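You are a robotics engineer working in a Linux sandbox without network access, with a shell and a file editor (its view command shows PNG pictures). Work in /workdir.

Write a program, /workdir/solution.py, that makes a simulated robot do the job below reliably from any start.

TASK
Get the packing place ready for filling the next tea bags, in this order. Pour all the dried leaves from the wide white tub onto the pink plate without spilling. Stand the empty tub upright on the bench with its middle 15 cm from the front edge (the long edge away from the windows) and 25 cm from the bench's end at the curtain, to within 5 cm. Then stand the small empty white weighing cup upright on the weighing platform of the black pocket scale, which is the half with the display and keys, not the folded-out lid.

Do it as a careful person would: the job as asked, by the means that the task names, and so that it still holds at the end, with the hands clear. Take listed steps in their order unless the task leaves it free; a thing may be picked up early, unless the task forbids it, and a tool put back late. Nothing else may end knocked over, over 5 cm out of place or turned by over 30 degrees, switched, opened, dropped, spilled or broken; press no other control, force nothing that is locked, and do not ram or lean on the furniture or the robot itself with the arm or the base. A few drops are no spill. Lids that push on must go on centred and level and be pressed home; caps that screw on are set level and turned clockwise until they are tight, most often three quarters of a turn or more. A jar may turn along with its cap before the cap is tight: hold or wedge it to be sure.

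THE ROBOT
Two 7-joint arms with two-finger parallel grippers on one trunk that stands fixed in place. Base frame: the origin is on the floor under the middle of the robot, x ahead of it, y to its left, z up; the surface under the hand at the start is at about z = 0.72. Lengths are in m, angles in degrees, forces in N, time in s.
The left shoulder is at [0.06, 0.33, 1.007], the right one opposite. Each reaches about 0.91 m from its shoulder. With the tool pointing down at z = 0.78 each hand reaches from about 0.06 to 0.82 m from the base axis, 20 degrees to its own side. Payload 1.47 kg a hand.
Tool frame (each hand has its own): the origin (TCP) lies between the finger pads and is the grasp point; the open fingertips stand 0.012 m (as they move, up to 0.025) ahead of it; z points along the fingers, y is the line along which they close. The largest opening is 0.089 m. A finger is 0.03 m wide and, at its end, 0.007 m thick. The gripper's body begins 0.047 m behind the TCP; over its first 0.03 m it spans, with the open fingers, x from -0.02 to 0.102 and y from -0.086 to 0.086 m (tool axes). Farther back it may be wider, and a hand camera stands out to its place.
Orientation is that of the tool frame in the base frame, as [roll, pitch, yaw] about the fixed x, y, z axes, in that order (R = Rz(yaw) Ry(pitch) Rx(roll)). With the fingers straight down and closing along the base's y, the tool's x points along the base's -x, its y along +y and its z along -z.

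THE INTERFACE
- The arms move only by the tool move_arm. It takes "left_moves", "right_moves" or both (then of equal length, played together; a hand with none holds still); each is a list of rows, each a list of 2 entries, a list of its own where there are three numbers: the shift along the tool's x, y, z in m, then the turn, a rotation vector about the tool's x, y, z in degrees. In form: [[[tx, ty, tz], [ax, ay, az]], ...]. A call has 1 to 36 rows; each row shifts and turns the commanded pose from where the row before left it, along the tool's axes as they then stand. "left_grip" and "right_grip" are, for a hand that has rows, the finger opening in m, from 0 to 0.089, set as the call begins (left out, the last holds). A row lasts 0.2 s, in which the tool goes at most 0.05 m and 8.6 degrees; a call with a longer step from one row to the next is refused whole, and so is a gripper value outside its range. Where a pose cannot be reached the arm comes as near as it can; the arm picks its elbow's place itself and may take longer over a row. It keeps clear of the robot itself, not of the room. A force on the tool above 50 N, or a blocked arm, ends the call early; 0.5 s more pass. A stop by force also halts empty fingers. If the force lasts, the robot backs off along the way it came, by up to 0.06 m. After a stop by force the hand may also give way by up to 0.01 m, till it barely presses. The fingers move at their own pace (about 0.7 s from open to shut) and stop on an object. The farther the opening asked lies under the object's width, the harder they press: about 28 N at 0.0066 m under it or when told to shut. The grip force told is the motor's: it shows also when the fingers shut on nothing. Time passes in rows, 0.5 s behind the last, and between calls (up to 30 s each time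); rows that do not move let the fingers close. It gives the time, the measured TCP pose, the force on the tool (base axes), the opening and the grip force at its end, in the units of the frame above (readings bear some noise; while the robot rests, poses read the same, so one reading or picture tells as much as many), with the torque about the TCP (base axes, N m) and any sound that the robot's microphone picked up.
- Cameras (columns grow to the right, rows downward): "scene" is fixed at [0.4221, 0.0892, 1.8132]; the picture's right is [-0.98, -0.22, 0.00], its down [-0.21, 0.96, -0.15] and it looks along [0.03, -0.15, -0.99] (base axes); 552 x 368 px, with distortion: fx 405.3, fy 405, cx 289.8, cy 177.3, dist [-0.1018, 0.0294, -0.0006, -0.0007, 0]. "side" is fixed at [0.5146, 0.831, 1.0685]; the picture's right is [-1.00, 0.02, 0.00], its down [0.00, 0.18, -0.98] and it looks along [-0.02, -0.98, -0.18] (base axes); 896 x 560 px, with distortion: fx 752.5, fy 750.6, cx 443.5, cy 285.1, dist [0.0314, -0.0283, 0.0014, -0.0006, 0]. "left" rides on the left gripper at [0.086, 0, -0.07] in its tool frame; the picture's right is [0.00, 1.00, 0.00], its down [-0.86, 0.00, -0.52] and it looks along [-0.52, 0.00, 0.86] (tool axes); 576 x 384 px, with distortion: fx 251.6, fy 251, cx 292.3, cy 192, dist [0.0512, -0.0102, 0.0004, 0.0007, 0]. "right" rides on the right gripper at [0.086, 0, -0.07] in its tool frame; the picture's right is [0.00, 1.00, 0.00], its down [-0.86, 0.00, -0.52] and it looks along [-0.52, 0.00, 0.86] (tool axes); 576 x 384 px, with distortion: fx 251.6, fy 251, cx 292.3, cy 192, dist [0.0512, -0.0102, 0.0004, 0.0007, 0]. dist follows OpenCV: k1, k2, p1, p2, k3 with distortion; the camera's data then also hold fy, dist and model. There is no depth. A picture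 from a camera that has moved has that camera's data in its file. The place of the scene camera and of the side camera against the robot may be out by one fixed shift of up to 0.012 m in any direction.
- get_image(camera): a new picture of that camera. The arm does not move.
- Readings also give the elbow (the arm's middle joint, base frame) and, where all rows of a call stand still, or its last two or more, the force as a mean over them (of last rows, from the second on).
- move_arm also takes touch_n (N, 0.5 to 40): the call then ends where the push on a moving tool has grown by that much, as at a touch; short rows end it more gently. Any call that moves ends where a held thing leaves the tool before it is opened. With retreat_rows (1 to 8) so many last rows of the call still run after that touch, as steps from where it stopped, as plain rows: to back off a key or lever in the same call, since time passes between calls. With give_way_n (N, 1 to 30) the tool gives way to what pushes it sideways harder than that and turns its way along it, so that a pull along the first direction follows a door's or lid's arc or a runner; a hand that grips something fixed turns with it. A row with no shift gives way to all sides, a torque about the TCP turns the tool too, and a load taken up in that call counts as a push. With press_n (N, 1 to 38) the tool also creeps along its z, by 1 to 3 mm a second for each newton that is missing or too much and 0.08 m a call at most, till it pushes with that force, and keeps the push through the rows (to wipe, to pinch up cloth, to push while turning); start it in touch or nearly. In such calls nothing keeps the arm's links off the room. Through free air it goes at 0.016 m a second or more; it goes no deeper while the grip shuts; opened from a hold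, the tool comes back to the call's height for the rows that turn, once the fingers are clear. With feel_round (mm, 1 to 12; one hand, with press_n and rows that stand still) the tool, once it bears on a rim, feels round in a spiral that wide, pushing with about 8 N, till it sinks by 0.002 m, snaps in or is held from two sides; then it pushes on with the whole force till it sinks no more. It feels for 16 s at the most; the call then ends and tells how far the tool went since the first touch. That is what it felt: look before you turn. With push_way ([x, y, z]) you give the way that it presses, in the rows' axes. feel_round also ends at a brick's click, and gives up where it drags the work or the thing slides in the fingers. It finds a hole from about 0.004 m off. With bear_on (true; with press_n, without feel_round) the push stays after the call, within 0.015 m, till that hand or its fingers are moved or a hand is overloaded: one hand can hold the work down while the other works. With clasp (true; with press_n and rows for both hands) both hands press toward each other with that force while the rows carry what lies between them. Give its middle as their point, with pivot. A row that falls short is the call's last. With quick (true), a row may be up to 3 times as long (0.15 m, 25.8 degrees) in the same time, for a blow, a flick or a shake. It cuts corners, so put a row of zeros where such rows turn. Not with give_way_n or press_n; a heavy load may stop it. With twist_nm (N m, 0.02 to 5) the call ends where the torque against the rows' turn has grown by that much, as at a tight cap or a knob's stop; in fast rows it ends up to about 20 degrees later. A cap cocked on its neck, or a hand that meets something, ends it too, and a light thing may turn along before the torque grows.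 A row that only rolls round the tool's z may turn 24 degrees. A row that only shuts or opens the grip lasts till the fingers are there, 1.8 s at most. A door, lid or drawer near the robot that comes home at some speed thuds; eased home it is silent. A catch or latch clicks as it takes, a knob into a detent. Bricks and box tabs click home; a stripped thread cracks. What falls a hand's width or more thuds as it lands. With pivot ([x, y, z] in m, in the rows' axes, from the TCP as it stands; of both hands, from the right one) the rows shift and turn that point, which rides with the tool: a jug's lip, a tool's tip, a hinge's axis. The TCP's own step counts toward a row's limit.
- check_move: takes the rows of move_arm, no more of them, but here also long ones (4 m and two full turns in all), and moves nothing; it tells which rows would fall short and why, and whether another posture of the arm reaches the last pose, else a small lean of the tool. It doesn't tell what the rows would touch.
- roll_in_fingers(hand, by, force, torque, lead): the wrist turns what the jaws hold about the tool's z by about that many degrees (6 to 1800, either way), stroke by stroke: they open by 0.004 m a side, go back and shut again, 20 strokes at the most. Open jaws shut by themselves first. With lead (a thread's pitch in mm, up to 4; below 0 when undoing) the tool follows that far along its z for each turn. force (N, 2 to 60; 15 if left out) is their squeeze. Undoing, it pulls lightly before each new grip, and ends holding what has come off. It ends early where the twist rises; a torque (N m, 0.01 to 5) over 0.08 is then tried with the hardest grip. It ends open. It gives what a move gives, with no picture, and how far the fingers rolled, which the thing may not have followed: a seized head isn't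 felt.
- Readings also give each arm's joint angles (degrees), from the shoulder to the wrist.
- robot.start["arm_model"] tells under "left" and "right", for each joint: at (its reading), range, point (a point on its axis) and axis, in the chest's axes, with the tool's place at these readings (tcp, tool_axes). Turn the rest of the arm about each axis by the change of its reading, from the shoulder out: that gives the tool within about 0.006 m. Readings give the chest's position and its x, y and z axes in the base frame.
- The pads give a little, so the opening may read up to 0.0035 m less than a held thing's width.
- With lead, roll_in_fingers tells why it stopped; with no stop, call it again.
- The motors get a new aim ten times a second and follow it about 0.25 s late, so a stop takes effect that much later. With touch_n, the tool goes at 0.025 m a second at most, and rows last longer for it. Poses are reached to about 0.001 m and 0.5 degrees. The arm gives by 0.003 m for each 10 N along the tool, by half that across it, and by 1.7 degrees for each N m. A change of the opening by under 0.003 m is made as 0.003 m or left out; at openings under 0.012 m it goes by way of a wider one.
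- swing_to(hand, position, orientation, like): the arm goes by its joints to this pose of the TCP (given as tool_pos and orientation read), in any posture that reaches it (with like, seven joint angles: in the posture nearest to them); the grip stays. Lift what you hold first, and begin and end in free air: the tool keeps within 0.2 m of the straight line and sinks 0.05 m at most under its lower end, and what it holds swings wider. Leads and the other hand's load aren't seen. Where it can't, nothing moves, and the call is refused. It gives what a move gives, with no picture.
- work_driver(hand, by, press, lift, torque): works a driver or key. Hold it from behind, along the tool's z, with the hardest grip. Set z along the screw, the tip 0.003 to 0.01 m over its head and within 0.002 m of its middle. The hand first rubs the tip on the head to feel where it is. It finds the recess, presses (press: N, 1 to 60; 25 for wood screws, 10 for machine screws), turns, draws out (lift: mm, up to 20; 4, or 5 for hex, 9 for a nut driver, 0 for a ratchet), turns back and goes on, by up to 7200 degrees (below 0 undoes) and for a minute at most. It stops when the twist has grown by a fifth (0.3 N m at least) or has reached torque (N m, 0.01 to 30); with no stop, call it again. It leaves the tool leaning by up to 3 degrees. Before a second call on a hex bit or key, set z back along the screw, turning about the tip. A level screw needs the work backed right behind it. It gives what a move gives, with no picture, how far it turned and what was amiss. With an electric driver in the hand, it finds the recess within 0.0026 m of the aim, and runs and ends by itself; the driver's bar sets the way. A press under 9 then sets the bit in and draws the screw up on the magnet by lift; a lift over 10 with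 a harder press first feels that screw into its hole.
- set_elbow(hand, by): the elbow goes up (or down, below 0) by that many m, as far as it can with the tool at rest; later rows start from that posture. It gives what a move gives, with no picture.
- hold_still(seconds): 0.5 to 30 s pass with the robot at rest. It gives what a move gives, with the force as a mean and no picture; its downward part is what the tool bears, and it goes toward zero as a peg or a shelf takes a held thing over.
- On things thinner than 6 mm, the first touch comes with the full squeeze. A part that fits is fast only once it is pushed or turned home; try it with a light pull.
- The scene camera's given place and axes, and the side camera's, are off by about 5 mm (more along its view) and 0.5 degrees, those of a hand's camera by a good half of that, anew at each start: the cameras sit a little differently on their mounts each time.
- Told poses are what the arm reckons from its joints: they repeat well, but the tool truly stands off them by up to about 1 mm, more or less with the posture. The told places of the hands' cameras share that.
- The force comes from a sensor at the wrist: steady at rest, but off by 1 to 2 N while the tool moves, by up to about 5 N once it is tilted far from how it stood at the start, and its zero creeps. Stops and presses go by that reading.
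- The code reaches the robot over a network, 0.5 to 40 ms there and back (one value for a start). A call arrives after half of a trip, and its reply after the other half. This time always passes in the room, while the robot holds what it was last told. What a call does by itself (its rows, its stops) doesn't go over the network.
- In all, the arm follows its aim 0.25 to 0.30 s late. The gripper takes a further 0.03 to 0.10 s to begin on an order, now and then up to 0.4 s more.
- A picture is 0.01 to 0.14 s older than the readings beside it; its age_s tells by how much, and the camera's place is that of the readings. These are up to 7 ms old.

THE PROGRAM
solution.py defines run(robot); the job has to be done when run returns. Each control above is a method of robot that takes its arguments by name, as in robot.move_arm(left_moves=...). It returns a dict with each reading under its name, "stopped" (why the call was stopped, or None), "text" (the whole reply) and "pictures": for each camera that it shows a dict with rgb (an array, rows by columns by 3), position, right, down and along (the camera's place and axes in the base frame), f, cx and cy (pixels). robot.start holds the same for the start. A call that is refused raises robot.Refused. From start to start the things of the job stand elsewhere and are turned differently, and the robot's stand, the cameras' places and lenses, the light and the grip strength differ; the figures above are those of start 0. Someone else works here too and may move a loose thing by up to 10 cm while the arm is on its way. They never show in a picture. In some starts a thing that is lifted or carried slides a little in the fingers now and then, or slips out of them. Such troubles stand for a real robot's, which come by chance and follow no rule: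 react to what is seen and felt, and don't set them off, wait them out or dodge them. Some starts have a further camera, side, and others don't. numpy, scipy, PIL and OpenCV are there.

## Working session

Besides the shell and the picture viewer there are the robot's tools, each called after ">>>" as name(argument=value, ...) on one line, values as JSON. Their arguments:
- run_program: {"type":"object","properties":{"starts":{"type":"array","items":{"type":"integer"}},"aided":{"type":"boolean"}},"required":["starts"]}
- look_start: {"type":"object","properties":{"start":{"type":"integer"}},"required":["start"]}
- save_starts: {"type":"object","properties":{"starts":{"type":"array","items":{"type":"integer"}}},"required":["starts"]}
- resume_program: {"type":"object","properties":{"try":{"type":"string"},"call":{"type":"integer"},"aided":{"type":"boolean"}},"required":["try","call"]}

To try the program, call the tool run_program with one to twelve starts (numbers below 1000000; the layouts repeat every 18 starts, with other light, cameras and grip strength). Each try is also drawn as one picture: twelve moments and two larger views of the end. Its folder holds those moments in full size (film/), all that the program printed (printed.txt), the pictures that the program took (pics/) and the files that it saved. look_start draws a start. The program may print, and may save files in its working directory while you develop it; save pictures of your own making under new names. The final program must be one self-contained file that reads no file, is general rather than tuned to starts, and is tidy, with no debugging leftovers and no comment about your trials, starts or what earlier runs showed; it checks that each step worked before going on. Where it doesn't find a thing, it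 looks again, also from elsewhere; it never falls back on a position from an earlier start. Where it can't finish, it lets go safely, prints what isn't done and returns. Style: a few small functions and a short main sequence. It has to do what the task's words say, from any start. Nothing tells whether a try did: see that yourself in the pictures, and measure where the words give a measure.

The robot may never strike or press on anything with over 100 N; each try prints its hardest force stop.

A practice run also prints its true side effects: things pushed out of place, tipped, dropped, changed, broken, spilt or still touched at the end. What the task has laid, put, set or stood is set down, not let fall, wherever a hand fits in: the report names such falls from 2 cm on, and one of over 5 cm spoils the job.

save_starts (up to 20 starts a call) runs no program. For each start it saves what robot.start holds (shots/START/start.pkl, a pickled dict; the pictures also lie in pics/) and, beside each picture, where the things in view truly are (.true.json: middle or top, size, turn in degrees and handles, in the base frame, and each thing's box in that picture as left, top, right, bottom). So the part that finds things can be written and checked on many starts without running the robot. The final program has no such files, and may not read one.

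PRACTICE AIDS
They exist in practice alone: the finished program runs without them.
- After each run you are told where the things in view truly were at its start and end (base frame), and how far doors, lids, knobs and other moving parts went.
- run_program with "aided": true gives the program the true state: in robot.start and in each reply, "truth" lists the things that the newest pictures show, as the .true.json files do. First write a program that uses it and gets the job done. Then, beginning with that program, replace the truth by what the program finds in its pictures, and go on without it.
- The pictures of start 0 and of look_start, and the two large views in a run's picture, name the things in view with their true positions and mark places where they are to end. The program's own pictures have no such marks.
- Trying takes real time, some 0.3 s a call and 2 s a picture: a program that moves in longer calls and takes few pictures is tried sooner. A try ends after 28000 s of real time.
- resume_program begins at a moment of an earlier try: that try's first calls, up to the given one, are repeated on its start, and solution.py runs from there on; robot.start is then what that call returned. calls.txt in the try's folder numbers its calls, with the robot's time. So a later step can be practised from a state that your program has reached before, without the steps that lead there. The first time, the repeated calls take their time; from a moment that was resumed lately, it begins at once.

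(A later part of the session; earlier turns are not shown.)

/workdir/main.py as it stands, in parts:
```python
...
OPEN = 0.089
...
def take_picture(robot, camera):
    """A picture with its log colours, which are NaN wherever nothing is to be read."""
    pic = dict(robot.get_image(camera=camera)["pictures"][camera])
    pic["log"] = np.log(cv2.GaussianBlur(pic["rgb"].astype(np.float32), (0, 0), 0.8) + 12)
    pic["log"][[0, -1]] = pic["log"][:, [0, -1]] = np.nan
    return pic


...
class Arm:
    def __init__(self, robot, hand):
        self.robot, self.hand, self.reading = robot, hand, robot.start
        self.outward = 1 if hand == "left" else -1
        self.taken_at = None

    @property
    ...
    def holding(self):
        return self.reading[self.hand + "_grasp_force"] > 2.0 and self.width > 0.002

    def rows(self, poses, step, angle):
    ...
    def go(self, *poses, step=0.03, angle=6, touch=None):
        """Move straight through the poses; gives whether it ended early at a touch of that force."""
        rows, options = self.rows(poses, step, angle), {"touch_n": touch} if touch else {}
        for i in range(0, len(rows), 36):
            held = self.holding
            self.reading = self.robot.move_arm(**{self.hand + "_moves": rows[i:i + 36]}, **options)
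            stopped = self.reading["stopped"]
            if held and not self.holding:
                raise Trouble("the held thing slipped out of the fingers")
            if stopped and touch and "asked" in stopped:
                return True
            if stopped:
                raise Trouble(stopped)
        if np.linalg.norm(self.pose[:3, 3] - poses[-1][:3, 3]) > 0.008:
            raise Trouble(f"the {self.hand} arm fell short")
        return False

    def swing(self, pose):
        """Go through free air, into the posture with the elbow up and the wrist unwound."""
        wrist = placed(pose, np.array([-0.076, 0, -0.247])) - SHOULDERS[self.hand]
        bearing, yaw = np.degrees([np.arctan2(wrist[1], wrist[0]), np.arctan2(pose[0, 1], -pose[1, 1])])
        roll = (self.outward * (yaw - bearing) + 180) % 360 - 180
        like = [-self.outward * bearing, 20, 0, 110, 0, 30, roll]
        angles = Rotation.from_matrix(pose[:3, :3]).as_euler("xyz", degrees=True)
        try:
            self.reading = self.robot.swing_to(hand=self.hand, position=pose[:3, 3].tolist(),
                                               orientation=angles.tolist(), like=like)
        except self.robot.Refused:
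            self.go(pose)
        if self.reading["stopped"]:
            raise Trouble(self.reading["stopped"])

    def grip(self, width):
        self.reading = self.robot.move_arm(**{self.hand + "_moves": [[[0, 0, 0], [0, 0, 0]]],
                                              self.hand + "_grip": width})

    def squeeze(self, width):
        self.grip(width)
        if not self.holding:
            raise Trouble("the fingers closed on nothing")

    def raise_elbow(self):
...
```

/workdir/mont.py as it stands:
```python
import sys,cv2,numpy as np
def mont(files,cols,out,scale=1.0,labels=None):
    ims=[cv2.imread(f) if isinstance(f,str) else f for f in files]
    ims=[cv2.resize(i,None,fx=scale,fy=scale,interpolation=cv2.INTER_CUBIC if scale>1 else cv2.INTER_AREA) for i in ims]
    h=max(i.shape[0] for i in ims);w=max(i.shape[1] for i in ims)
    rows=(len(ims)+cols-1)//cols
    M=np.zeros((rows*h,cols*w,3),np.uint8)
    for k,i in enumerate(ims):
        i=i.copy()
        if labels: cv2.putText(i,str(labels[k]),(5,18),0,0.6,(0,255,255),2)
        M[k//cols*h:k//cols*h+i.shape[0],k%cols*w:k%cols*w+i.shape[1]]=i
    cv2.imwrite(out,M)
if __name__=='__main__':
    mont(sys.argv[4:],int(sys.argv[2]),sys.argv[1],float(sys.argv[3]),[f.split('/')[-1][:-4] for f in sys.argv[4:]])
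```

>>> resume_program(try="029_start4021", call=16)

```text
start 4021: the program ran to its end; ended at 22 s after 3 calls; force stops 0; side effects: leaf tub is still touched; picture: runs/031_start4021/film.png
truly, at the start (base frame, m): leaf tub middle [0.392, -0.039, 0.748], turned -153.0 degrees; plastic plate middle [0.815, 0.01, 0.734], turned -90.0 degrees; packing bench top [0.635, -0.31, 0.72], turned -90.0 degrees; weighing cup middle [0.504, -0.288, 0.738], turned -47.0 degrees; scale platform top [0.752, -0.172, 0.74], turned 6.0 degrees; unsealed tea bag middle [0.649, 0.013, 0.725], its own corners [[0.671, 0.053, 0.726], [0.617, 0.046, 0.726], [0.627, -0.024, 0.725], [0.681, -0.016, 0.725]], 100% lying open
truly, at the end (base frame, m): leaf tub middle [0.391, -0.041, 0.749], turned -151.0 degrees; plastic plate middle [0.815, 0.01, 0.734], turned -90.0 degrees; packing bench top [0.635, -0.31, 0.72], turned -90.0 degrees; weighing cup middle [0.504, -0.288, 0.738], turned -47.0 degrees; scale platform top [0.752, -0.172, 0.74], turned 6.0 degrees; dried leaf middle [0.624, -0.074, 0.724], turned 45.0 degrees; dried leaf middle [0.636, -0.062, 0.724], turned 8.0 degrees; crimping iron jaw middle [0.651, -0.143, 0.735], turned to 16.0 degrees (shut 16.0, open 0.0); unsealed tea bag middle [0.649, 0.013, 0.725], its own corners [[0.671, 0.053, 0.726], [0.617, 0.046, 0.726], [0.627, -0.024, 0.725], [0.681, -0.016, 0.725]], 100% lying open; mini crimping iron middle [0.682, -0.162, 0.735], turned 93.0 degrees; pocket scale middle [0.751, -0.185, 0.732], turned 6.0 degrees; scale tare key middle [0.772, -0.208, 0.737], slid to -0.0 (shut 0.0, open 0.002); scale power key middle [0.774, -0.219, 0.737], slid to -0.0 (shut 0.0, open 0.002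); dried leaf middle [0.702, 0.194, 0.724], turned -15.0 degrees; scale lid middle [0.812, -0.179, 0.739], turned to 180.0 degrees (shut 0.0, open 180.0); plastic spoon middle [0.819, -0.025, 0.73], turned 71.0 degrees
truly, parts that move: crimping iron jaw turns from 16 (shut) to 0 (open) degrees: 16 at the start, 16 to 16 on the way, 16 at the end; scale tare key slides from 0 (shut) to 2 (open) mm: -0 at the start, -0 to -0 on the way, -0 at the end; scale power key slides from 0 (shut) to 2 (open) mm: -0 at the start, -0 to -0 on the way, -0 at the end; scale lid turns from 0 (shut) to 180 (open) degrees: 180 at the start, 180 to 180 on the way, 180 at the end
time: 18.6
left_tool_pos: [0.4192, -0.0874, 0.7739]
left_orientation: [-164.8, 0.0, 31.6]
left_wrist_force: [-0.2, 0.3, 0.7]
left_mean force: [-0.14, 0.34, 0.41]
left_wrist_torque: [-0.04, 0.03, -0.01]
left_gripper_width: 0.0083
left_grasp_force: 27.3
left_joint angles: [52.8, 40.6, -3.3, 89.9, -0.1, 64.5, 81.5]
left_elbow: [0.2021, 0.1479, 1.1951]
right_tool_pos: [0.3998, -0.4601, 1.05]
right_orientation: [180.0, -20.1, 0.0]
right_wrist_force: [-0.2, -0.4, -0.2]
right_mean force: [-0.33, -0.33, -0.15]
right_wrist_torque: [0.04, -0.04, 0.01]
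right_gripper_width: 0.0889
right_grasp_force: 0.0
right_joint angles: [-25.2, -37.6, -0.4, 142.3, 9.9, 57.4, -29.6]
right_elbow: [-0.064, -0.2721, 1.2709]
left joints allow a turn about the tool's z of: [280.0, -120.0]
chest position: [0.0001, -0.0001, 1.007]
chest axes: [[1.0, 0.0, 0.0], [0.0, 1.0, 0.0], [0.0, 0.0, 1.0]]
None
19.6 0.0083 28.0 [0.4192, -0.0874, 0.7739]
20.6 0.0083 28.3 [0.4192, -0.0874, 0.7739]
21.6 0.0083 27.5 [0.4192, -0.0874, 0.7739]
```

>>> resume_program(try="029_start4021", call=17)

```text
start 4021: the program ran to its end; ended at 23 s after 3 calls; force stops 0; side effects: leaf tub is still touched; picture: runs/032_start4021/film.png
truly, at the start (base frame, m): leaf tub middle [0.392, -0.039, 0.748], turned -153.0 degrees; plastic plate middle [0.815, 0.01, 0.734], turned -90.0 degrees; packing bench top [0.635, -0.31, 0.72], turned -90.0 degrees; weighing cup middle [0.504, -0.288, 0.738], turned -47.0 degrees; scale platform top [0.752, -0.172, 0.74], turned 6.0 degrees; unsealed tea bag middle [0.649, 0.013, 0.725], its own corners [[0.671, 0.053, 0.726], [0.617, 0.046, 0.726], [0.627, -0.024, 0.725], [0.681, -0.016, 0.725]], 100% lying open
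truly, at the end (base frame, m): leaf tub middle [0.391, -0.041, 0.794], turned -151.0 degrees; plastic plate middle [0.815, 0.01, 0.734], turned -90.0 degrees; packing bench top [0.635, -0.31, 0.72], turned -90.0 degrees; weighing cup middle [0.504, -0.288, 0.738], turned -47.0 degrees; scale platform top [0.752, -0.172, 0.74], turned 6.0 degrees; dried leaf middle [0.624, -0.074, 0.724], turned 45.0 degrees; dried leaf middle [0.636, -0.062, 0.724], turned 8.0 degrees; crimping iron jaw middle [0.651, -0.143, 0.735], turned to 16.0 degrees (shut 16.0, open 0.0); unsealed tea bag middle [0.649, 0.013, 0.725], its own corners [[0.671, 0.053, 0.726], [0.617, 0.046, 0.726], [0.627, -0.024, 0.725], [0.681, -0.016, 0.725]], 100% lying open; mini crimping iron middle [0.682, -0.162, 0.735], turned 93.0 degrees; pocket scale middle [0.751, -0.185, 0.732], turned 6.0 degrees; scale tare key middle [0.772, -0.208, 0.737], slid to -0.0 (shut 0.0, open 0.002); scale power key middle [0.774, -0.219, 0.737], slid to -0.0 (shut 0.0, open 0.002); dried leaf middle [0.702, 0.194, 0.724], turned -15.0 degrees; scale lid middle [0.812, -0.179, 0.739], turned to 180.0 degrees (shut 0.0, open 180.0); plastic spoon middle [0.819, -0.025, 0.73], turned 71.0 degrees
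truly, parts that move: crimping iron jaw turns from 16 (shut) to 0 (open) degrees: 16 at the start, 16 to 16 on the way, 16 at the end; scale tare key slides from 0 (shut) to 2 (open) mm: -0 at the start, -0 to -0 on the way, -0 at the end; scale power key slides from 0 (shut) to 2 (open) mm: -0 at the start, -0 to -0 on the way, -0 at the end; scale lid turns from 0 (shut) to 180 (open) degrees: 180 at the start, 180 to 180 on the way, 180 at the end
time: 19.9
left_tool_pos: [0.4189, -0.0874, 0.8189]
left_orientation: [-164.9, -0.1, 31.6]
left_wrist_force: [-0.1, 0.1, -0.2]
left_wrist_torque: [-0.03, -0.03, -0.01]
left_gripper_width: 0.0083
left_grasp_force: 27.5
left_joint angles: [52.9, 36.5, -3.4, 88.8, -0.3, 69.7, 81.6]
left_elbow: [0.1929, 0.1591, 1.2108]
right_tool_pos: [0.3998, -0.4602, 1.0501]
right_orientation: [-179.9, -20.1, 0.0]
right_wrist_force: [-0.5, -0.2, 0.0]
right_wrist_torque: [0.02, -0.08, 0.01]
right_gripper_width: 0.0889
right_grasp_force: 0.0
right_joint angles: [-25.2, -37.6, -0.4, 142.3, 10.0, 57.4, -29.6]
right_elbow: [-0.064, -0.2722, 1.271]
left joints allow a turn about the tool's z of: [280.0, -120.0]
chest position: [0.0001, -0.0001, 1.007]
chest axes: [[1.0, 0.0, 0.0], [0.0, 1.0, 0.0], [0.0, 0.0, 1.0]]
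None
20.9 0.0083 27.4 [0.419, -0.0874, 0.8187]
21.9 0.0083 27.6 [0.419, -0.0874, 0.8188]
22.9 0.0083 27.5 [0.419, -0.0874, 0.8188]
```

>>> resume_program(try="029_start4021", call=18)

```text
start 4021: the program ran to its end; ended at 24 s after 3 calls; force stops 0; side effects: leaf tub is still touched; picture: runs/033_start4021/film.png
truly, at the start (base frame, m): leaf tub middle [0.392, -0.039, 0.748], turned -153.0 degrees; plastic plate middle [0.815, 0.01, 0.734], turned -90.0 degrees; packing bench top [0.635, -0.31, 0.72], turned -90.0 degrees; weighing cup middle [0.504, -0.288, 0.738], turned -47.0 degrees; scale platform top [0.752, -0.172, 0.74], turned 6.0 degrees; unsealed tea bag middle [0.649, 0.013, 0.725], its own corners [[0.671, 0.053, 0.726], [0.617, 0.046, 0.726], [0.627, -0.024, 0.725], [0.681, -0.016, 0.725]], 100% lying open
truly, at the end (base frame, m): leaf tub middle [0.39, -0.042, 0.867], turned -155.0 degrees; plastic plate middle [0.815, 0.01, 0.734], turned -90.0 degrees; packing bench top [0.635, -0.31, 0.72], turned -90.0 degrees; weighing cup middle [0.504, -0.288, 0.738], turned -47.0 degrees; scale platform top [0.752, -0.172, 0.74], turned 6.0 degrees; dried leaf middle [0.624, -0.074, 0.724], turned 45.0 degrees; dried leaf middle [0.636, -0.062, 0.724], turned 8.0 degrees; crimping iron jaw middle [0.651, -0.143, 0.735], turned to 16.0 degrees (shut 16.0, open 0.0); unsealed tea bag middle [0.649, 0.013, 0.725], its own corners [[0.671, 0.053, 0.726], [0.617, 0.046, 0.726], [0.627, -0.024, 0.725], [0.681, -0.016, 0.725]], 100% lying open; mini crimping iron middle [0.682, -0.162, 0.735], turned 93.0 degrees; pocket scale middle [0.751, -0.185, 0.732], turned 6.0 degrees; scale tare key middle [0.772, -0.208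, 0.737], slid to -0.0 (shut 0.0, open 0.002); scale power key middle [0.774, -0.219, 0.737], slid to -0.0 (shut 0.0, open 0.002); leaf sack middle [0.777, -0.457, 0.908], turned -90.0 degrees; scale lid middle [0.812, -0.179, 0.739], turned to 180.0 degrees (shut 0.0, open 180.0); dried leaf middle [0.702, 0.194, 0.724], turned -15.0 degrees
truly, parts that move: crimping iron jaw turns from 16 (shut) to 0 (open) degrees: 16 at the start, 16 to 16 on the way, 16 at the end; scale tare key slides from 0 (shut) to 2 (open) mm: -0 at the start, -0 to -0 on the way, -0 at the end; scale power key slides from 0 (shut) to 2 (open) mm: -0 at the start, -0 to -0 on the way, -0 at the end; scale lid turns from 0 (shut) to 180 (open) degrees: 180 at the start, 180 to 180 on the way, 180 at the end
time: 21.2
left_tool_pos: [0.4188, -0.0874, 0.8908]
left_orientation: [-164.9, -0.1, 31.6]
left_wrist_force: [-0.3, 0.0, 0.2]
left_wrist_torque: [-0.03, -0.05, -0.01]
left_gripper_width: 0.0081
left_grasp_force: 27.5
left_joint angles: [52.8, 31.7, -3.4, 84.2, -0.6, 79.0, 81.5]
left_elbow: [0.1829, 0.1741, 1.2288]
right_tool_pos: [0.3998, -0.4602, 1.0501]
right_orientation: [180.0, -20.1, 0.0]
right_wrist_force: [-0.3, -0.3, -0.2]
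right_wrist_torque: [0.03, -0.05, 0.01]
right_gripper_width: 0.0889
right_grasp_force: 0.0
right_joint angles: [-25.2, -37.6, -0.4, 142.3, 9.9, 57.4, -29.6]
right_elbow: [-0.064, -0.2722, 1.271]
left joints allow a turn about the tool's z of: [280.0, -100.0]
chest position: [0.0001, -0.0001, 1.007]
chest axes: [[1.0, 0.0, 0.0], [0.0, 1.0, 0.0], [0.0, 0.0, 1.0]]
None
22.2 0.0081 27.4 [0.4187, -0.0873, 0.8903]
23.2 0.0081 27.3 [0.4187, -0.0873, 0.8904]
24.2 0.0081 27.6 [0.4187, -0.0873, 0.8904]
```

```bash
cd /workdir && cp main.py solution.py; ls runs | tail -4; for d in $(ls runs | tail -3); do echo == $d; cat runs/$d/printed.txt | cut -c1-400; done
```

```text
030_start4021
031_start4021
032_start4021
033_start4021
== 031_start4021
time: 18.6
left_tool_pos: [0.4192, -0.0874, 0.7739]
left_orientation: [-164.8, 0.0, 31.6]
left_wrist_force: [-0.2, 0.3, 0.7]
left_mean force: [-0.14, 0.34, 0.41]
left_wrist_torque: [-0.04, 0.03, -0.01]
left_gripper_width: 0.0083
left_grasp_force: 27.3
left_joint angles: [52.8, 40.6, -3.3, 89.9, -0.1, 64.5, 81.5]
left_elbow: [0.2021, 0.1479, 1.1951]
right_tool_pos: [0.3998, -0.4601, 1.05]
right_orientation: [180.0, -20.1, 0.0]
right_wrist_force: [-0.2, -0.4, -0.2]
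right_mean force: [-0.33, -0.33, -0.15]
right_wrist_torque: [0.04, -0.04, 0.01]
right_gripper_width: 0.0889
right_grasp_force: 0.0
right_joint angles: [-25.2, -37.6, -0.4, 142.3, 9.9, 57.4, -29.6]
right_elbow: [-0.064, -0.2721, 1.2709]
left joints allow a turn about the tool's z of: [280.0, -120.0]
chest position: [0.0001, -0.0001, 1.007]
chest axes: [[1.0, 0.0, 0.0], [0.0, 1.0, 0.0], [0.0, 0.0, 1.0]]
None
19.6 0.0083 28.0 [0.4192, -0.0874, 0.7739]
20.6 0.0083 28.3 [0.4192, -0.0874, 0.7739]
21.6 0.0083 27.5 [0.4192, -0.0874, 0.7739]
== 032_start4021
time: 19.9
left_tool_pos: [0.4189, -0.0874, 0.8189]
left_orientation: [-164.9, -0.1, 31.6]
left_wrist_force: [-0.1, 0.1, -0.2]
left_wrist_torque: [-0.03, -0.03, -0.01]
left_gripper_width: 0.0083
left_grasp_force: 27.5
left_joint angles: [52.9, 36.5, -3.4, 88.8, -0.3, 69.7, 81.6]
left_elbow: [0.1929, 0.1591, 1.2108]
right_tool_pos: [0.3998, -0.4602, 1.0501]
right_orientation: [-179.9, -20.1, 0.0]
right_wrist_force: [-0.5, -0.2, 0.0]
right_wrist_torque: [0.02, -0.08, 0.01]
right_gripper_width: 0.0889
right_grasp_force: 0.0
right_joint angles: [-25.2, -37.6, -0.4, 142.3, 10.0, 57.4, -29.6]
right_elbow: [-0.064, -0.2722, 1.271]
left joints allow a turn about the tool's z of: [280.0, -120.0]
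chest position: [0.0001, -0.0001, 1.007]
chest axes: [[1.0, 0.0, 0.0], [0.0, 1.0, 0.0], [0.0, 0.0, 1.0]]
None
20.9 0.0083 27.4 [0.419, -0.0874, 0.8187]
21.9 0.0083 27.6 [0.419, -0.0874, 0.8188]
22.9 0.0083 27.5 [0.419, -0.0874, 0.8188]
== 033_start4021
time: 21.2
left_tool_pos: [0.4188, -0.0874, 0.8908]
left_orientation: [-164.9, -0.1, 31.6]
left_wrist_force: [-0.3, 0.0, 0.2]
left_wrist_torque: [-0.03, -0.05, -0.01]
left_gripper_width: 0.0081
left_grasp_force: 27.5
left_joint angles: [52.8, 31.7, -3.4, 84.2, -0.6, 79.0, 81.5]
left_elbow: [0.1829, 0.1741, 1.2288]
right_tool_pos: [0.3998, -0.4602, 1.0501]
right_orientation: [180.0, -20.1, 0.0]
right_wrist_force: [-0.3, -0.3, -0.2]
right_wrist_torque: [0.03, -0.05, 0.01]
right_gripper_width: 0.0889
right_grasp_force: 0.0
right_joint angles: [-25.2, -37.6, -0.4, 142.3, 9.9, 57.4, -29.6]
right_elbow: [-0.064, -0.2722, 1.271]
left joints allow a turn about the tool's z of: [280.0, -100.0]
chest position: [0.0001, -0.0001, 1.007]
chest axes: [[1.0, 0.0, 0.0], [0.0, 1.0, 0.0], [0.0, 0.0, 1.0]]
None
22.2 0.0081 27.4 [0.4187, -0.0873, 0.8903]
23.2 0.0081 27.3 [0.4187, -0.0873, 0.8904]
24.2 0.0081 27.6 [0.4187, -0.0873, 0.8904]
```

```bash
cd /workdir && ls runs/029_start4021; cat grips.py; grep -hE " l p" runs/*/out.txt | awk '{for(i=1;i<=NF;i++){if($i ~ /^w0\./) w=substr($i,2); if($i ~ /^g[0-9]/) g=substr($i,2)}; if (w+0<0.012 && g+0<20) print}' | cut -c1-260 | head -30
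```

```text
calls.txt
film
film.png
pics
printed.txt
solution.py
import glob,re,sys
for d in sorted(glob.glob('runs/%s*/out.txt'%sys.argv[1])):
    s=''
    for l in open(d):
        m=re.search(r' r p\[.*?\].* w([\d.]+) g([\d.-]+) (.*)',l)
        if m and ('squeeze' in l or 'lift>go' in l or 'stand_cup>go' in l or 'set_down>go' in l and float(m[1])<0.07 or 'let_go>go' in l):
            s+=(' |%s:'%m[1][3:] if 'squeeze' in l else ' ')+m[2]+('L' if 'left the' in m[3] else '')
        if 'TROUBLE' in l: s+=' <%s>'%l.split("('")[-1][:22]
    print(d[5:-8],s)
17 pick_tub>lift>go t19.9 l p[0.3923, -0.0176, 0.8197] q[49, 24, -1, 109, -2, 62, 80] F[0.2, 0.0, -0.4] w0.0076 g1.9  
29 stand_tub>go t48.8 l p[0.4119, 0.1528, 0.8195] q[52, 9, -23, 132, -4, 53, 64] F[-0.3, -0.7, 0.2] w0.0 g18.1 stopped in row 8 (left hand): the held thing left the tool; the commanded pose is now the measured one 
30 let_go>rise>go t50.0 l p[0.4118, 0.1533, 0.8904] q[52, 1, -22, 128, -7, 65, 66] F[-0.2, -0.7, 0.0] w0.0 g18.2  
31 seek>swing t51.4 l p[0.4399, 0.1194, 1.1199] q[19, -16, 10, 110, -2, 76, 30] F[-0.6, -0.1, -0.4] w0.0 g17.8  
33 pick_tub>seek>swing t52.2 l p[0.4401, 0.1196, 1.1202] q[20, -15, 10, 110, -2, 77, 30] F[-0.5, 0.0, -0.3] w0.0 g18.1  
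35 pick_tub>swing t54.0 l p[0.4602, 0.1245, 0.9042] q[49, 11, -20, 113, -3, 70, 63] F[-0.2, -0.6, 0.2] w0.0 g17.3  
17 pick_tub>lift>go t19.1 l p[0.5223, 0.2174, 0.82] q[33, 21, -17, 115, -5, 56, 52] F[-0.2, -0.4, -1.7] w0.0056 g15.9  
30 stand_tub>set_down>go t49.3 l p[0.4114, 0.1538, 0.7983] q[52, 12, -23, 132, -3, 50, 64] F[-0.4, -0.7, 0.3] w0.0 g17.6 stopped in row 11 (left hand): the force on the tool changed by as much as was asked; the commanded pose now lies on the row's line, as far
30 let_go>rise>go t50.8 l p[0.4651, 0.0529, 0.8906] q[70, 23, -38, 104, 8, 71, 61] F[-0.2, -0.2, -0.1] w0.0 g19.9  
31 seek>swing t52.7 l p[0.4395, 0.1202, 1.1199] q[19, -16, 11, 110, -2, 76, 30] F[0.0, -0.3, -0.4] w0.0 g19.9  
35 pick_tub>swing t55.4 l p[0.4891, 0.0396, 0.9043] q[51, 24, -17, 94, 1, 76, 66] F[-0.6, -0.5, -0.4] w0.0 g19.9  
```

```bash
cd /workdir && f=$(grep -lE "w0.0076 g1.9" runs/*/out.txt); echo $f; grep -nE -A14 -B2 "w0.0076 g1.9" $f | cut -c1-230; echo; f=$(grep -lE "w0.0056 g15.9" runs/*/out.txt); echo $f; grep -nE -A8 -B2 "w0.0056 g15.9" $f | cut -c1-230; for n in 021 024 026 02; do python3 grips.py $n; done | sort -u | cut -c1-200
```

```text
runs/015_start107/out.txt
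25-      fit TUB [0.3625 0.0302 0.7253] tilt 0 yaw 0 score 0.98
26-16 pick_tub>lift>grip t18.5 l p[0.3916, -0.0176, 0.7743] q[49, 29, -2, 110, -2, 56, 81] F[0.1, 0.2, 0.1] w0.0068 g27.7  
27:17 pick_tub>lift>go t19.9 l p[0.3923, -0.0176, 0.8197] q[49, 24, -1, 109, -2, 62, 80] F[0.2, 0.0, -0.4] w0.0076 g1.9  
28-18 pick_tub>lift>see_held>look pic#6
29-      TRUE tub [0.363 0.027 0.791] yaw -158.0 tilt 3
30-      fit TUB [0.3679 0.0272 0.768 ] tilt 3 yaw 0 score 0.98
31-19 pour>go t23.5 l p[0.6727, 0.0071, 0.8586] q[28, 48, -2, 65, 5, 62, 57] F[-0.3, 0.1, -0.6] w0.0068 g27.4  
32-20 pour>see_held>look pic#7
33-      TRUE tub [0.649 0.043 0.815] yaw -158.0 tilt 20
34-      fit TUB [0.6575 0.0386 0.794 ] tilt 20 yaw 2 score 0.91
35-      fit PLATE [0.8126 0.0101 0.72  ] tilt 0 yaw 0 score 0.52
36-21 pour>tip>raise_elbow t25.2 l p[0.6725, 0.0071, 0.8583] q[28, 48, -2, 65, 5, 62, 57] F[-0.1, 0.2, -0.8] w0.0068 g27.7  
37-22 pour>tip>go t28.1 l p[0.8133, -0.0201, 0.8903] q[12, 62, 17, 52, 24, 34, 32] F[-0.4, -0.3, -0.2] w0.0068 g27.3  
38-23 pour>tip>raise_elbow t29.0 l p[0.8131, -0.0202, 0.8898] q[12, 62, 17, 52, 24, 34, 32] F[-0.3, -0.4, -0.5] w0.0068 g27.5  
39-24 pour>tip>go t32.7 l p[0.8092, 0.0161, 0.8917] q[-17, 73, 62, 72, 48, 12, -25] F[-0.8, -0.7, -0.1] w0.0068 g27.6  
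40-25 pour>tip>raise_elbow t34.3 l p[0.8095, 0.0161, 0.8928] q[4, 57, 19, 69, 94, 35, -37] F[-0.6, -0.7, 0.0] w0.0068 g27.3  
41-26 pour>tip>go t39.8 l p[0.7741, 0.0729, 0.9133] q[-14, 65, 30, 80, 112, 70, -68] F[-0.8, -0.3, 1.6] w0.0068 g27.6  

runs/023_start202/out.txt
25-      fit TUB [0.4919 0.265  0.7223] tilt 0 yaw 0 score 1.00
26-16 pick_tub>lift>squeeze>grip t17.8 l p[0.5222, 0.2178, 0.7751] q[33, 26, -16, 116, -4, 50, 52] F[-0.4, -0.5, 0.8] w0.0056 g26.7  
27:17 pick_tub>lift>go t19.1 l p[0.5223, 0.2174, 0.82] q[33, 21, -17, 115, -5, 56, 52] F[-0.2, -0.4, -1.7] w0.0056 g15.9  
28-18 pick_tub>lift>see_held>look pic#6
29-      TRUE tub [0.493 0.263 0.791] yaw 136.0 tilt 1
30-      fit TUB [0.494  0.2616 0.7654] tilt 1 yaw -0 score 0.97
31-19 pour>go t22.2 l p[0.6191, 0.0459, 0.8587] q[33, 34, -8, 90, 9, 53, 53] F[0.4, 0.1, -0.5] w0.0053 g26.0  
32-20 pour>see_held>look pic#7
33-      TRUE tub [0.596 0.082 0.821] yaw 138.0 tilt 19
34-      fit TUB [0.6021 0.0736 0.7977] tilt 21 yaw 2 score 0.89
35-      fit PLATE [0.7612 0.0562 0.72  ] tilt 0 yaw 0 score 0.55
020_start225  |555:3.2 3.3 3.5 3.1 3.3 0.0 <dev drop',)
020_start226  |559:7.4 6.7 7.2 7.2 7.2 0.0 <dev drop',)
020_start227  |551:3.4 2.5 3.0 2.6 2.7 0.1 <dev drop',)
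020_start228  |555:5.2 5.5 5.5 5.5 5.5 0.0 <dev drop',)
020_start229  |552:2.8 2.5 2.2 2.4 1.6 0.1 <dev drop',)
020_start230  |552:2.2 2.8 3.1 2.7 2.2 0.0 <dev drop',)
020_start231  |552:2.5 2.6 2.4 3.5 2.5 0.1 <dev drop',)
023_start202  |539:7.6 7.3 7.8 7.0 7.3 7.8
023_start2021  |552:10.6 11.0 10.8 9.9 9.7 9.7
023_start2024  |549:11.4 11.0 0.1L <the held thing slipped> |552:12.1 11.2 |552:11.1 10.9 11.3 11.4 11.5 11.3
023_start210  <the held thing slipped> <the tub does not stand> |552:7.5 7.6 7.4 7.5 7.6 7.4
023_start212  |54:9.6 9.8 10.1 10.1 10.0 9.8
023_start215  <the held thing slipped> |548:12.5 12.3 12.2 12.5 11.9 12.6
023_start225  |548:9.6 8.9 0.0L <the held thing slipped> |552:11.7 11.8 11.6 11.5 10.8 11.5
023_start5  |552:11.6 11.5 11.5 11.6 11.8 11.5 <the scale is not where> |552:11.9 11.6 11.8 12.3 11.7 10.7
027_start2024  <the thing to be picked> |549:9.6 9.8 0.0L <the held thing slipped> |552:11.2 12.5 |552:11.5 11.7 11.9 11.9 11.7 11.7
027_start2025  |544:11.0 11.3 0.0L <the held thing slipped> |547:14.5 14.3 14.9 14.0 14.2 14.0
027_start2027  |547:12.0 11.5 11.9 11.7 12.0 11.8
027_start225  |548:9.0 0.0L <the held thing slipped> |545:9.3 9.8 8.8 8.9 9.4 9.7
027_start3007  |548:11.1 11.6 10.3 10.8 10.0 10.5
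027_start3009  |542:7.8 7.2 7.3 8.1 7.4 7.8
> <the cup was not found'> <the cup was not found'> <the cup was not found'> <the cup was not found'>
> |547:2.1 2.0 1.9 2.2 1.2 1.0 <the held thing slipped>
> |551:3.3L 2.7 |562:4.0 4.1 4.0 4.1 3.9 4.1
> |552:2.9 1.7 |555:3.7 3.1 2.9L <stopped in row 18 (rig> 2.7 2.2 |548:2.4 2.2 0.0L <the held thing slipped> |564:4.8 <stopped (right hand): > |552:2.9 3.1 2.5 2.8 2.7 2.5
> |555:6.2 5.0 |551:2.7 3.4 3.0 2.1 2.3 2.1
> |564:4.8 5.6 |564:5.4 4.9 5.2 4.9 5.4 5.5
> |56:4.1 3.4 |56:4.4 4.4 4.2 4.3 4.2 4.5
```

```bash
cd /workdir && python3 - <<'EOF'
import glob,re,collections
import numpy as np
held=collections.defaultdict(list); empty=collections.defaultdict(list)
for d in sorted(glob.glob('runs/*/out.txt')):
    src=open(d.replace('out.txt','solution.py')).read()
    m=re.search(r'CUP_GRIP = ([\d.]+)',src)
    if not m: continue
    asked=float(m[1])
    for l in open(d):
        m=re.search(r' ([rl]) p\[.*?\].* w([\d.-]+) g([\d.-]+) (.*)',l)
        if not m: continue
        w,g=float(m[2]),float(m[3])
        if m[1]=='r' and w<0.062:
            (held if g>1.0 else empty)[asked].append(w)
            if asked==0.051 and g<=1.0 and w>0.0516: print(d,l[:220])
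        if m[1]=='l' and w<0.02: (held if w>0.002 else empty)['tub'].append(w)
for k in held:
    print(k,'held',len(held[k]),min(held[k]),max(held[k]),'empty',len(empty[k]),sorted(set(empty[k])))
EOF
```

```text
tub held 720 0.0048 0.0089 empty 16 [0.0]
0.03 held 88 0.0547 0.0564 empty 0 []
0.054 held 338 0.0547 0.0564 empty 59 [0.0528, 0.0536, 0.054, 0.0545]
0.051 held 113 0.0539 0.0552 empty 15 [0.0496, 0.0508, 0.0509, 0.0512]
```

```bash
cd /workdir && cp main.py main_v3.py && python3 - <<'EOF'
s=open('main.py').read()
def rep(a,b):
    global s
    assert s.count(a)==1,a
    s=s.replace(a,b)
rep('''        self.taken_at = None
''','''        self.taken_at, self.squeezed_to = None, OPEN
''')
rep('''        return self.reading[self.hand + "_grasp_force"] > 2.0 and self.width > 0.002
''','''        """Whether something keeps the fingers from closing as far as they were told to."""
        return self.width > self.squeezed_to + 0.0015
''')
rep('''                                              self.hand + "_grip": width})

    def squeeze(self, width):
        self.grip(width)
''','''                                              self.hand + "_grip": width})
        self.squeezed_to = OPEN

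    def squeeze(self, width):
        self.grip(width)
        self.squeezed_to = width
''')
open('main.py','w').write(s)
EOF
diff main_v3.py main.py; cp main.py solution.py; python3 -c "import solution"; python3 -m pyflakes main.py 2>/dev/null; cat chk.py
```

```text
226c226
<         self.taken_at = None
---
>         self.taken_at, self.squeezed_to = None, OPEN
239c239,240
<         return self.reading[self.hand + "_grasp_force"] > 2.0 and self.width > 0.002
---
>         """Whether something keeps the fingers from closing as far as they were told to."""
>         return self.width > self.squeezed_to + 0.0015
286a288
>         self.squeezed_to = OPEN
289a292
>         self.squeezed_to = width
import sys,glob,cv2,numpy as np,json
from mont import mont
ims=[];lab=[]
for d in sorted(glob.glob('runs/%s*'%sys.argv[1])):
    l=sorted(glob.glob(d+'/pics/*_left.png'))[-1];r=sorted(glob.glob(d+'/pics/*_right.png'))
    a=cv2.imread(l)[40:384,120:464];b=cv2.imread(r[1])[10:290,60:430];c=cv2.imread(r[-1])[40:384,120:464]
    ims.append(np.hstack([cv2.resize(a,(200,200),interpolation=cv2.INTER_AREA),cv2.resize(b,(264,200),interpolation=cv2.INTER_AREA),cv2.resize(c,(200,200),interpolation=cv2.INTER_AREA)]));lab.append(d.split('start')[1])
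    p=open(d+'/printed.txt').read().strip()
    if p: print(d,p)
mont(ims,2,'v/a.png',1.0,lab)
```

>>> run_program(starts=[4021,2024,3009])

```text
start 4021: the program ran to its end; ended at 235 s after 162 calls; force stops 0; side effects: weigh cup tipped; picture: runs/034_start4021/film.png
truly, at the start (base frame, m): leaf tub middle [0.392, -0.039, 0.748], turned -153.0 degrees; plastic plate middle [0.815, 0.01, 0.734], turned -90.0 degrees; packing bench top [0.635, -0.31, 0.72], turned -90.0 degrees; weighing cup middle [0.504, -0.288, 0.738], turned -47.0 degrees; scale platform top [0.752, -0.172, 0.74], turned 6.0 degrees; unsealed tea bag middle [0.649, 0.013, 0.725], its own corners [[0.671, 0.053, 0.726], [0.617, 0.046, 0.726], [0.627, -0.024, 0.725], [0.681, -0.016, 0.725]], 100% lying open
truly, at the end (base frame, m): leaf tub middle [0.432, 0.095, 0.748], turned -158.0 degrees; plastic plate middle [0.815, 0.01, 0.734], turned -90.0 degrees; packing bench top [0.635, -0.31, 0.72], turned -90.0 degrees; weighing cup middle [0.597, -0.184, 0.746], turned -88.0 degrees; scale platform top [0.752, -0.172, 0.74], turned 6.0 degrees; crimping iron jaw middle [0.651, -0.143, 0.735], turned to 16.0 degrees (shut 16.0, open 0.0); crimping iron switch middle [0.689, -0.181, 0.747], slid to 0.007 (shut 0.0, open 0.007); mini crimping iron middle [0.682, -0.162, 0.735], turned 93.0 degrees; dried leaf middle [0.624, -0.074, 0.724], turned 45.0 degrees; dried leaf middle [0.636, -0.062, 0.724], turned 8.0 degrees; pocket scale middle [0.751, -0.185, 0.732], turned 6.0 degrees; scale tare key middle [0.772, -0.208, 0.737], slid to -0.0 (shut 0.0, open 0.002); scale power key middle [0.774, -0.219, 0.737], slid to -0.0 (shut 0.0, open 0.002); unsealed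 tea bag middle [0.649, 0.013, 0.725], its own corners [[0.671, 0.053, 0.726], [0.617, 0.046, 0.726], [0.627, -0.024, 0.725], [0.681, -0.016, 0.725]], 100% lying open; scale lid middle [0.812, -0.179, 0.739], turned to 180.0 degrees (shut 0.0, open 180.0); dry stalk middle [0.797, -0.291, 0.724], turned -90.0 degrees
truly, parts that move: crimping iron jaw turns from 16 (shut) to 0 (open) degrees: 16 at the start, 16 to 16 on the way, 16 at the end; crimping iron switch slides from 0 (shut) to 7 (open) mm: 7 at the start, 7 to 7 on the way, 7 at the end; scale tare key slides from 0 (shut) to 2 (open) mm: -0 at the start, -0 to -0 on the way, -0 at the end; scale power key slides from 0 (shut) to 2 (open) mm: -0 at the start, -0 to -0 on the way, -0 at the end; scale lid turns from 0 (shut) to 180 (open) degrees: 180 at the start, 180 to 180 on the way, 180 at the end
Stopped: the thing to be picked up is not where it was seen. Not done: stand the cup on the scale.

start 2024: the program ran to its end; ended at 98 s after 60 calls; force stops 0; side effects: none; picture: runs/034_start2024/film.png
truly, at the start (base frame, m): leaf tub middle [0.398, -0.194, 0.748], turned 46.0 degrees; plastic plate middle [0.765, 0.01, 0.734], turned -90.0 degrees; packing bench top [0.585, -0.31, 0.72], turned -90.0 degrees; weighing cup middle [0.254, -0.13, 0.738], turned 89.0 degrees; scale platform top [0.752, -0.205, 0.74], turned -82.0 degrees; unsealed tea bag middle [0.599, 0.013, 0.725], its own corners [[0.621, 0.053, 0.726], [0.567, 0.046, 0.726], [0.577, -0.024, 0.725], [0.631, -0.016, 0.725]], 100% lying open; dried leaf middle [0.586, -0.062, 0.724], turned 8.0 degrees; leaf sack middle [0.727, -0.457, 0.908], turned -90.0 degrees; crimping iron switch middle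 [0.639, -0.181, 0.747], slid to 0.007 (shut 0.0, open 0.007); dried leaf middle [0.574, -0.074, 0.724], turned 45.0 degrees; crimping iron jaw middle [0.601, -0.143, 0.735], turned to 16.0 degrees (shut 16.0, open 0.0); dried leaf middle [0.645, 0.248, 0.724], turned 15.0 degrees; mini crimping iron middle [0.632, -0.162, 0.735], turned 93.0 degrees; scale power key middle [0.706, -0.229, 0.737], slid to -0.0 (shut 0.0, open 0.002); scale tare key middle [0.717, -0.228, 0.737], slid to -0.0 (shut 0.0, open 0.002); dried leaf middle [0.721, 0.254, 0.724], turned -28.0 degrees
truly, at the end (base frame, m): leaf tub middle [0.38, 0.1, 0.748], turned 108.0 degrees; plastic plate middle [0.765, 0.01, 0.734], turned -90.0 degrees; packing bench top [0.585, -0.31, 0.72], turned -90.0 degrees; weighing cup middle [0.752, -0.205, 0.758], turned 129.0 degrees; scale platform top [0.752, -0.205, 0.74], turned -82.0 degrees; scale tare key middle [0.717, -0.228, 0.737], slid to -0.0 (shut 0.0, open 0.002); scale power key middle [0.706, -0.229, 0.737], slid to -0.0 (shut 0.0, open 0.002); pocket scale middle [0.739, -0.205, 0.732], turned -82.0 degrees; crimping iron switch middle [0.639, -0.181, 0.747], slid to 0.007 (shut 0.0, open 0.007); scale lid middle [0.748, -0.265, 0.739], turned to 180.0 degrees (shut 0.0, open 180.0); mini crimping iron middle [0.632, -0.162, 0.735], turned 93.0 degrees; dried leaf middle [0.822, -0.229, 0.724], turned -60.0 degrees; dry stalk middle [0.747, -0.291, 0.724], turned -90.0 degrees; dried leaf middle [0.739, -0.309, 0.724], turned 10.0 degrees; crimping iron jaw middle [0.601, -0.143, 0.735], turned to 16.0 degrees (shut 16.0, open 0.0); plastic spoon middle [0.769, -0.025, 0.73], turned 71.0 degrees
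truly, parts that move: crimping iron switch slides from 0 (shut) to 7 (open) mm: 7 at the start, 7 to 7 on the way, 7 at the end; crimping iron jaw turns from 16 (shut) to 0 (open) degrees: 16 at the start, 16 to 16 on the way, 16 at the end; scale power key slides from 0 (shut) to 2 (open) mm: -0 at the start, -0 to -0 on the way, -0 at the end; scale tare key slides from 0 (shut) to 2 (open) mm: -0 at the start, -0 to -0 on the way, -0 at the end; scale lid turns from 0 (shut) to 180 (open) degrees: 180 at the start, 180 to 180 on the way, 180 at the end

start 3009: the program ran to its end; ended at 99 s after 66 calls; force stops 0; side effects: none; picture: runs/034_start3009/film.png
truly, at the start (base frame, m): leaf tub middle [0.339, 0.178, 0.748], turned -26.0 degrees; plastic plate middle [0.765, 0.06, 0.734], turned -90.0 degrees; packing bench top [0.585, -0.26, 0.72], turned -90.0 degrees; weighing cup middle [0.317, -0.224, 0.738], turned 68.0 degrees; scale platform top [0.493, -0.12, 0.737], turned 69.0 degrees; pocket scale middle [0.505, -0.127, 0.728], turned 69.0 degrees; scale tare key middle [0.534, -0.118, 0.734], slid to -0.0 (shut 0.0, open 0.002); scale power key middle [0.545, -0.122, 0.734], slid to -0.0 (shut 0.0, open 0.002); scale lid middle [0.527, -0.07, 0.735], turned to 180.0 degrees (shut 0.0, open 180.0); crimping iron jaw middle [0.601, -0.093, 0.735], turned to 16.0 degrees (shut 16.0, open 0.0); crimping iron switch middle [0.639, -0.131, 0.747], slid to 0.007 (shut 0.0, open 0.007); mini crimping iron middle [0.632, -0.112, 0.735], turned 93.0 degrees; dried leaf middle [0.574, -0.024, 0.724], turned 45.0 degrees; dried leaf middle [0.586, -0.012, 0.724], turned 8.0 degrees; leaf sack middle [0.727, -0.407, 0.908],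 turned -90.0 degrees
truly, at the end (base frame, m): leaf tub middle [0.386, 0.15, 0.748], turned -32.0 degrees; plastic plate middle [0.765, 0.06, 0.734], turned -90.0 degrees; packing bench top [0.585, -0.26, 0.72], turned -90.0 degrees; weighing cup middle [0.493, -0.119, 0.755], turned 160.0 degrees; scale platform top [0.493, -0.12, 0.737], turned 69.0 degrees; pocket scale middle [0.505, -0.127, 0.728], turned 69.0 degrees; scale lid middle [0.527, -0.07, 0.735], turned to 180.0 degrees (shut 0.0, open 180.0); scale tare key middle [0.534, -0.118, 0.734], slid to -0.0 (shut 0.0, open 0.002); scale power key middle [0.545, -0.122, 0.734], slid to -0.0 (shut 0.0, open 0.002); crimping iron jaw middle [0.601, -0.093, 0.735], turned to 16.0 degrees (shut 16.0, open 0.0); dried leaf middle [0.574, -0.024, 0.724], turned 45.0 degrees; dried leaf middle [0.586, -0.012, 0.724], turned 8.0 degrees; crimping iron switch middle [0.639, -0.131, 0.747], slid to 0.007 (shut 0.0, open 0.007); mini crimping iron middle [0.632, -0.112, 0.735], turned 93.0 degrees; unsealed tea bag middle [0.599, 0.063, 0.725], its own corners [[0.621, 0.103, 0.726], [0.567, 0.096, 0.726], [0.577, 0.026, 0.725], [0.631, 0.034, 0.725]], 100% lying open; plastic spoon middle [0.769, 0.025, 0.73], turned 71.0 degrees
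truly, parts that move: scale tare key slides from 0 (shut) to 2 (open) mm: -0 at the start, -0 to -0 on the way, -0 at the end; scale power key slides from 0 (shut) to 2 (open) mm: -0 at the start, -0 to -0 on the way, -0 at the end; scale lid turns from 0 (shut) to 180 (open) degrees: 180 at the start, 180 to 180 on the way, 180 at the end; crimping iron jaw turns from 16 (shut) to 0 (open) degrees: 16 at the start, 16 to 16 on the way, 16 at the end; crimping iron switch slides from 0 (shut) to 7 (open) mm: 7 at the start, 7 to 7 on the way, 7 at the end
```

View /workdir/runs/034_start4021/film.png

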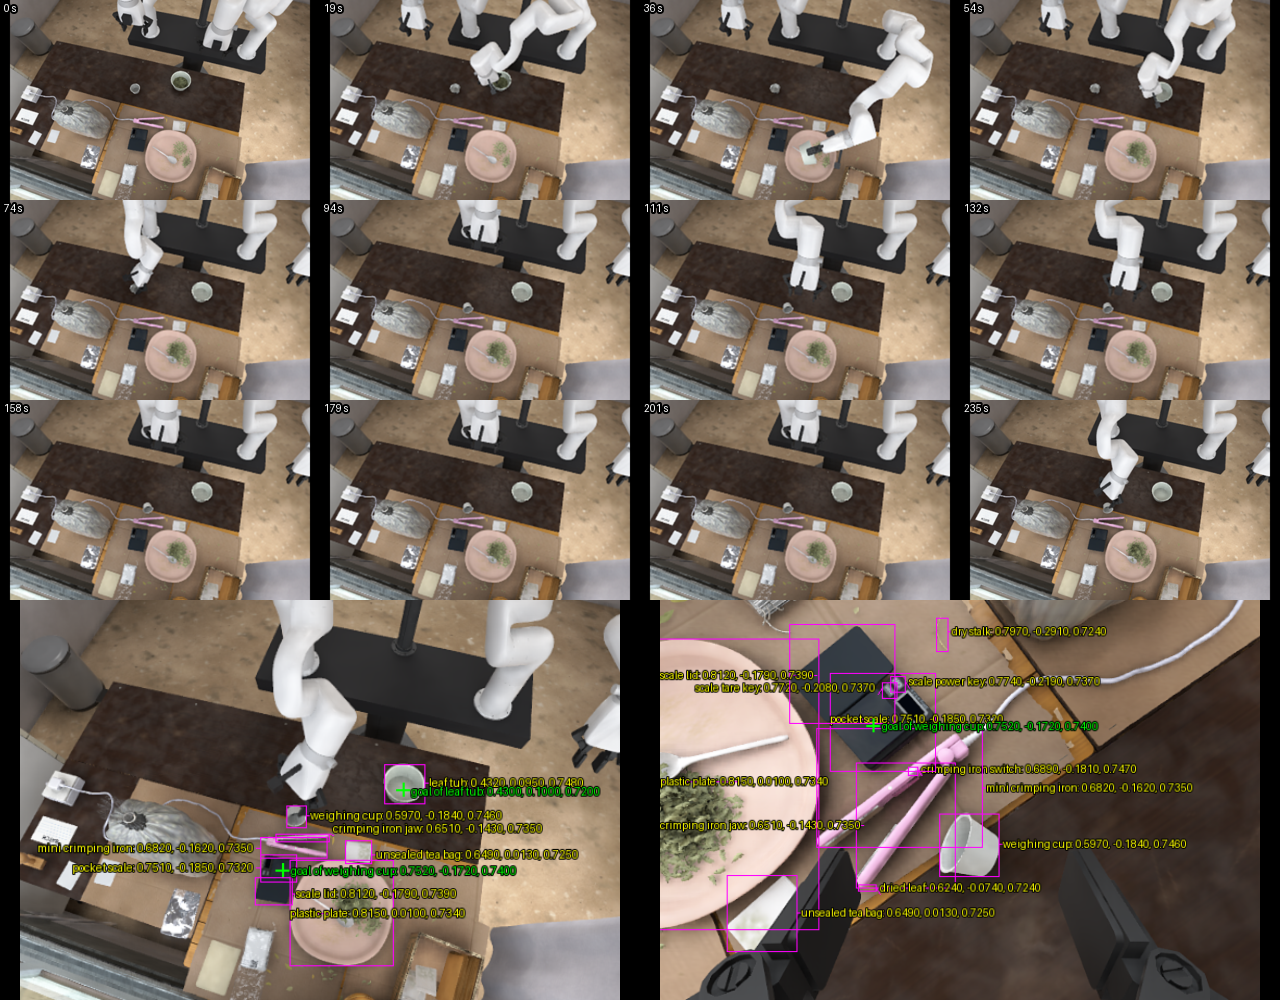

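```bash
cd /workdir && cat mont.py; sed -n 34,170p runs/034_start4021/calls.txt | tr '\n' ';' | sed 's/ s / /g; s/get_image/IMG/g; s/move_arm/mv/g; s/swing_to/sw/g'; echo; ls runs/034_start4021/pics | grep png | tr '\n' ' '
```

```text
import sys,cv2,numpy as np
def mont(files,cols,out,scale=1.0,labels=None):
    ims=[cv2.imread(f) if isinstance(f,str) else f for f in files]
    ims=[cv2.resize(i,None,fx=scale,fy=scale,interpolation=cv2.INTER_CUBIC if scale>1 else cv2.INTER_AREA) for i in ims]
    h=max(i.shape[0] for i in ims);w=max(i.shape[1] for i in ims)
    rows=(len(ims)+cols-1)//cols
    M=np.zeros((rows*h,cols*w,3),np.uint8)
    for k,i in enumerate(ims):
        i=i.copy()
        if labels: cv2.putText(i,str(labels[k]),(5,18),0,0.6,(0,255,255),2)
        M[k//cols*h:k//cols*h+i.shape[0],k%cols*w:k%cols*w+i.shape[1]]=i
    cv2.imwrite(out,M)
if __name__=='__main__':
    mont(sys.argv[4:],int(sys.argv[2]),sys.argv[1],float(sys.argv[3]),[f.split('/')[-1][:-4] for f in sys.argv[4:]])
34 59.0 mv;35 61.6 sw;36 64.5 sw;37 64.5 IMG;38 68.3 sw;39 68.3 IMG;40 70.8 sw;41 71.6 mv;42 72.6 mv;43 72.6 IMG;44 73.8 mv;45 73.8 IMG;46 76.1 mv;47 76.2 IMG;48 77.4 mv;49 78.7 mv;50 78.7 IMG;51 80.8 mv;52 82.9 mv;53 85.7 sw;54 85.7 IMG;55 88.4 mv;56 90.0 sw;57 90.0 IMG;58 93.5 sw;59 93.5 IMG;60 95.8 sw;61 95.8 IMG;62 98.3 sw;63 98.3 IMG;64 101.1 sw;65 101.1 IMG;66 104.4 sw;67 104.4 IMG;68 107.6 sw;69 107.6 IMG;70 110.7 mv;71 113.1 sw;72 113.1 IMG;73 117.1 sw;74 117.1 IMG;75 119.6 sw;76 119.6 IMG;77 122.2 sw;78 122.2 IMG;79 125.0 sw;80 125.8 mv;81 126.7 mv;82 126.7 IMG;83 127.7 mv;84 129.4 sw;85 129.4 IMG;86 132.0 mv;87 133.6 sw;88 133.6 IMG;89 137.1 sw;90 137.1 IMG;91 139.4 sw;92 139.4 IMG;93 142.1 sw;94 142.1 IMG;95 144.1 sw;96 144.1 IMG;97 146.7 sw;98 146.7 IMG;99 149.1 sw;100 149.1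 IMG;101 151.5 mv;102 153.7 sw;103 153.7 IMG;104 157.7 sw;105 157.8 IMG;106 160.0 sw;107 160.0 IMG;108 162.7 sw;109 162.7 IMG;110 164.7 sw;111 164.7 IMG;112 167.3 sw;113 167.3 IMG;114 169.8 sw;115 169.8 IMG;116 172.3 mv;117 174.5 sw;118 174.5 IMG;119 178.6 sw;120 178.6 IMG;121 180.9 sw;122 180.9 IMG;123 183.5 sw;124 183.5 IMG;125 186.3 sw;126 186.3 IMG;127 188.9 sw;128 188.9 IMG;129 191.5 sw;130 191.5 IMG;131 194.8 mv;132 197.1 sw;133 197.1 IMG;134 201.3 sw;135 201.3 IMG;136 203.8 sw;137 203.8 IMG;138 206.4 sw;139 206.4 IMG;140 209.4 sw;141 210.1 mv;142 211.1 mv;143 211.1 IMG;144 212.2 mv;145 214.1 sw;146 214.1 IMG;147 216.5 mv;148 218.1 sw;149 218.1 IMG;150 221.5 sw;151 221.6 IMG;152 224.0 sw;153 224.0 IMG;154 226.6 sw;155 226.6 IMG;156 229.4 sw;157 229.4 IMG;158 232.3 sw;159 233.0 mv;160 234.0 mv;161 234.0 IMG;162 235.2 mv;
000_left.png 000_right.png 000_scene.png 000_side.png 004_left.png 006_left.png 008_left.png 013_left.png 015_left.png 018_left.png 021_left.png 024_left.png 036_left.png 042_left.png 047_right.png 050_right.png 054_right.png 057_right.png 059_right.png 062_right.png 067_right.png 071_right.png 074_right.png 076_right.png 078_right.png 081_right.png 083_scene.png 085_right.png 089_right.png 092_right.png 094_right.png 096_right.png 101_right.png 104_right.png 108_right.png 110_right.png 113_right.png 115_right.png 117_right.png 119_scene.png 121_right.png 124_right.png 127_right.png 129_right.png 131_right.png 133_right.png 136_scene.png 138_right.png 141_right.png 144_right.png 146_right.png 148_right.png 150_right.png 153_scene.png 155_right.png 158_right.png 161_right.png 163_right.png 165_right.png 169_right.png 173_right.png 176_right.png 178_right.png 181_right.png 183_right.png 185_right.png 189_right.png 
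```

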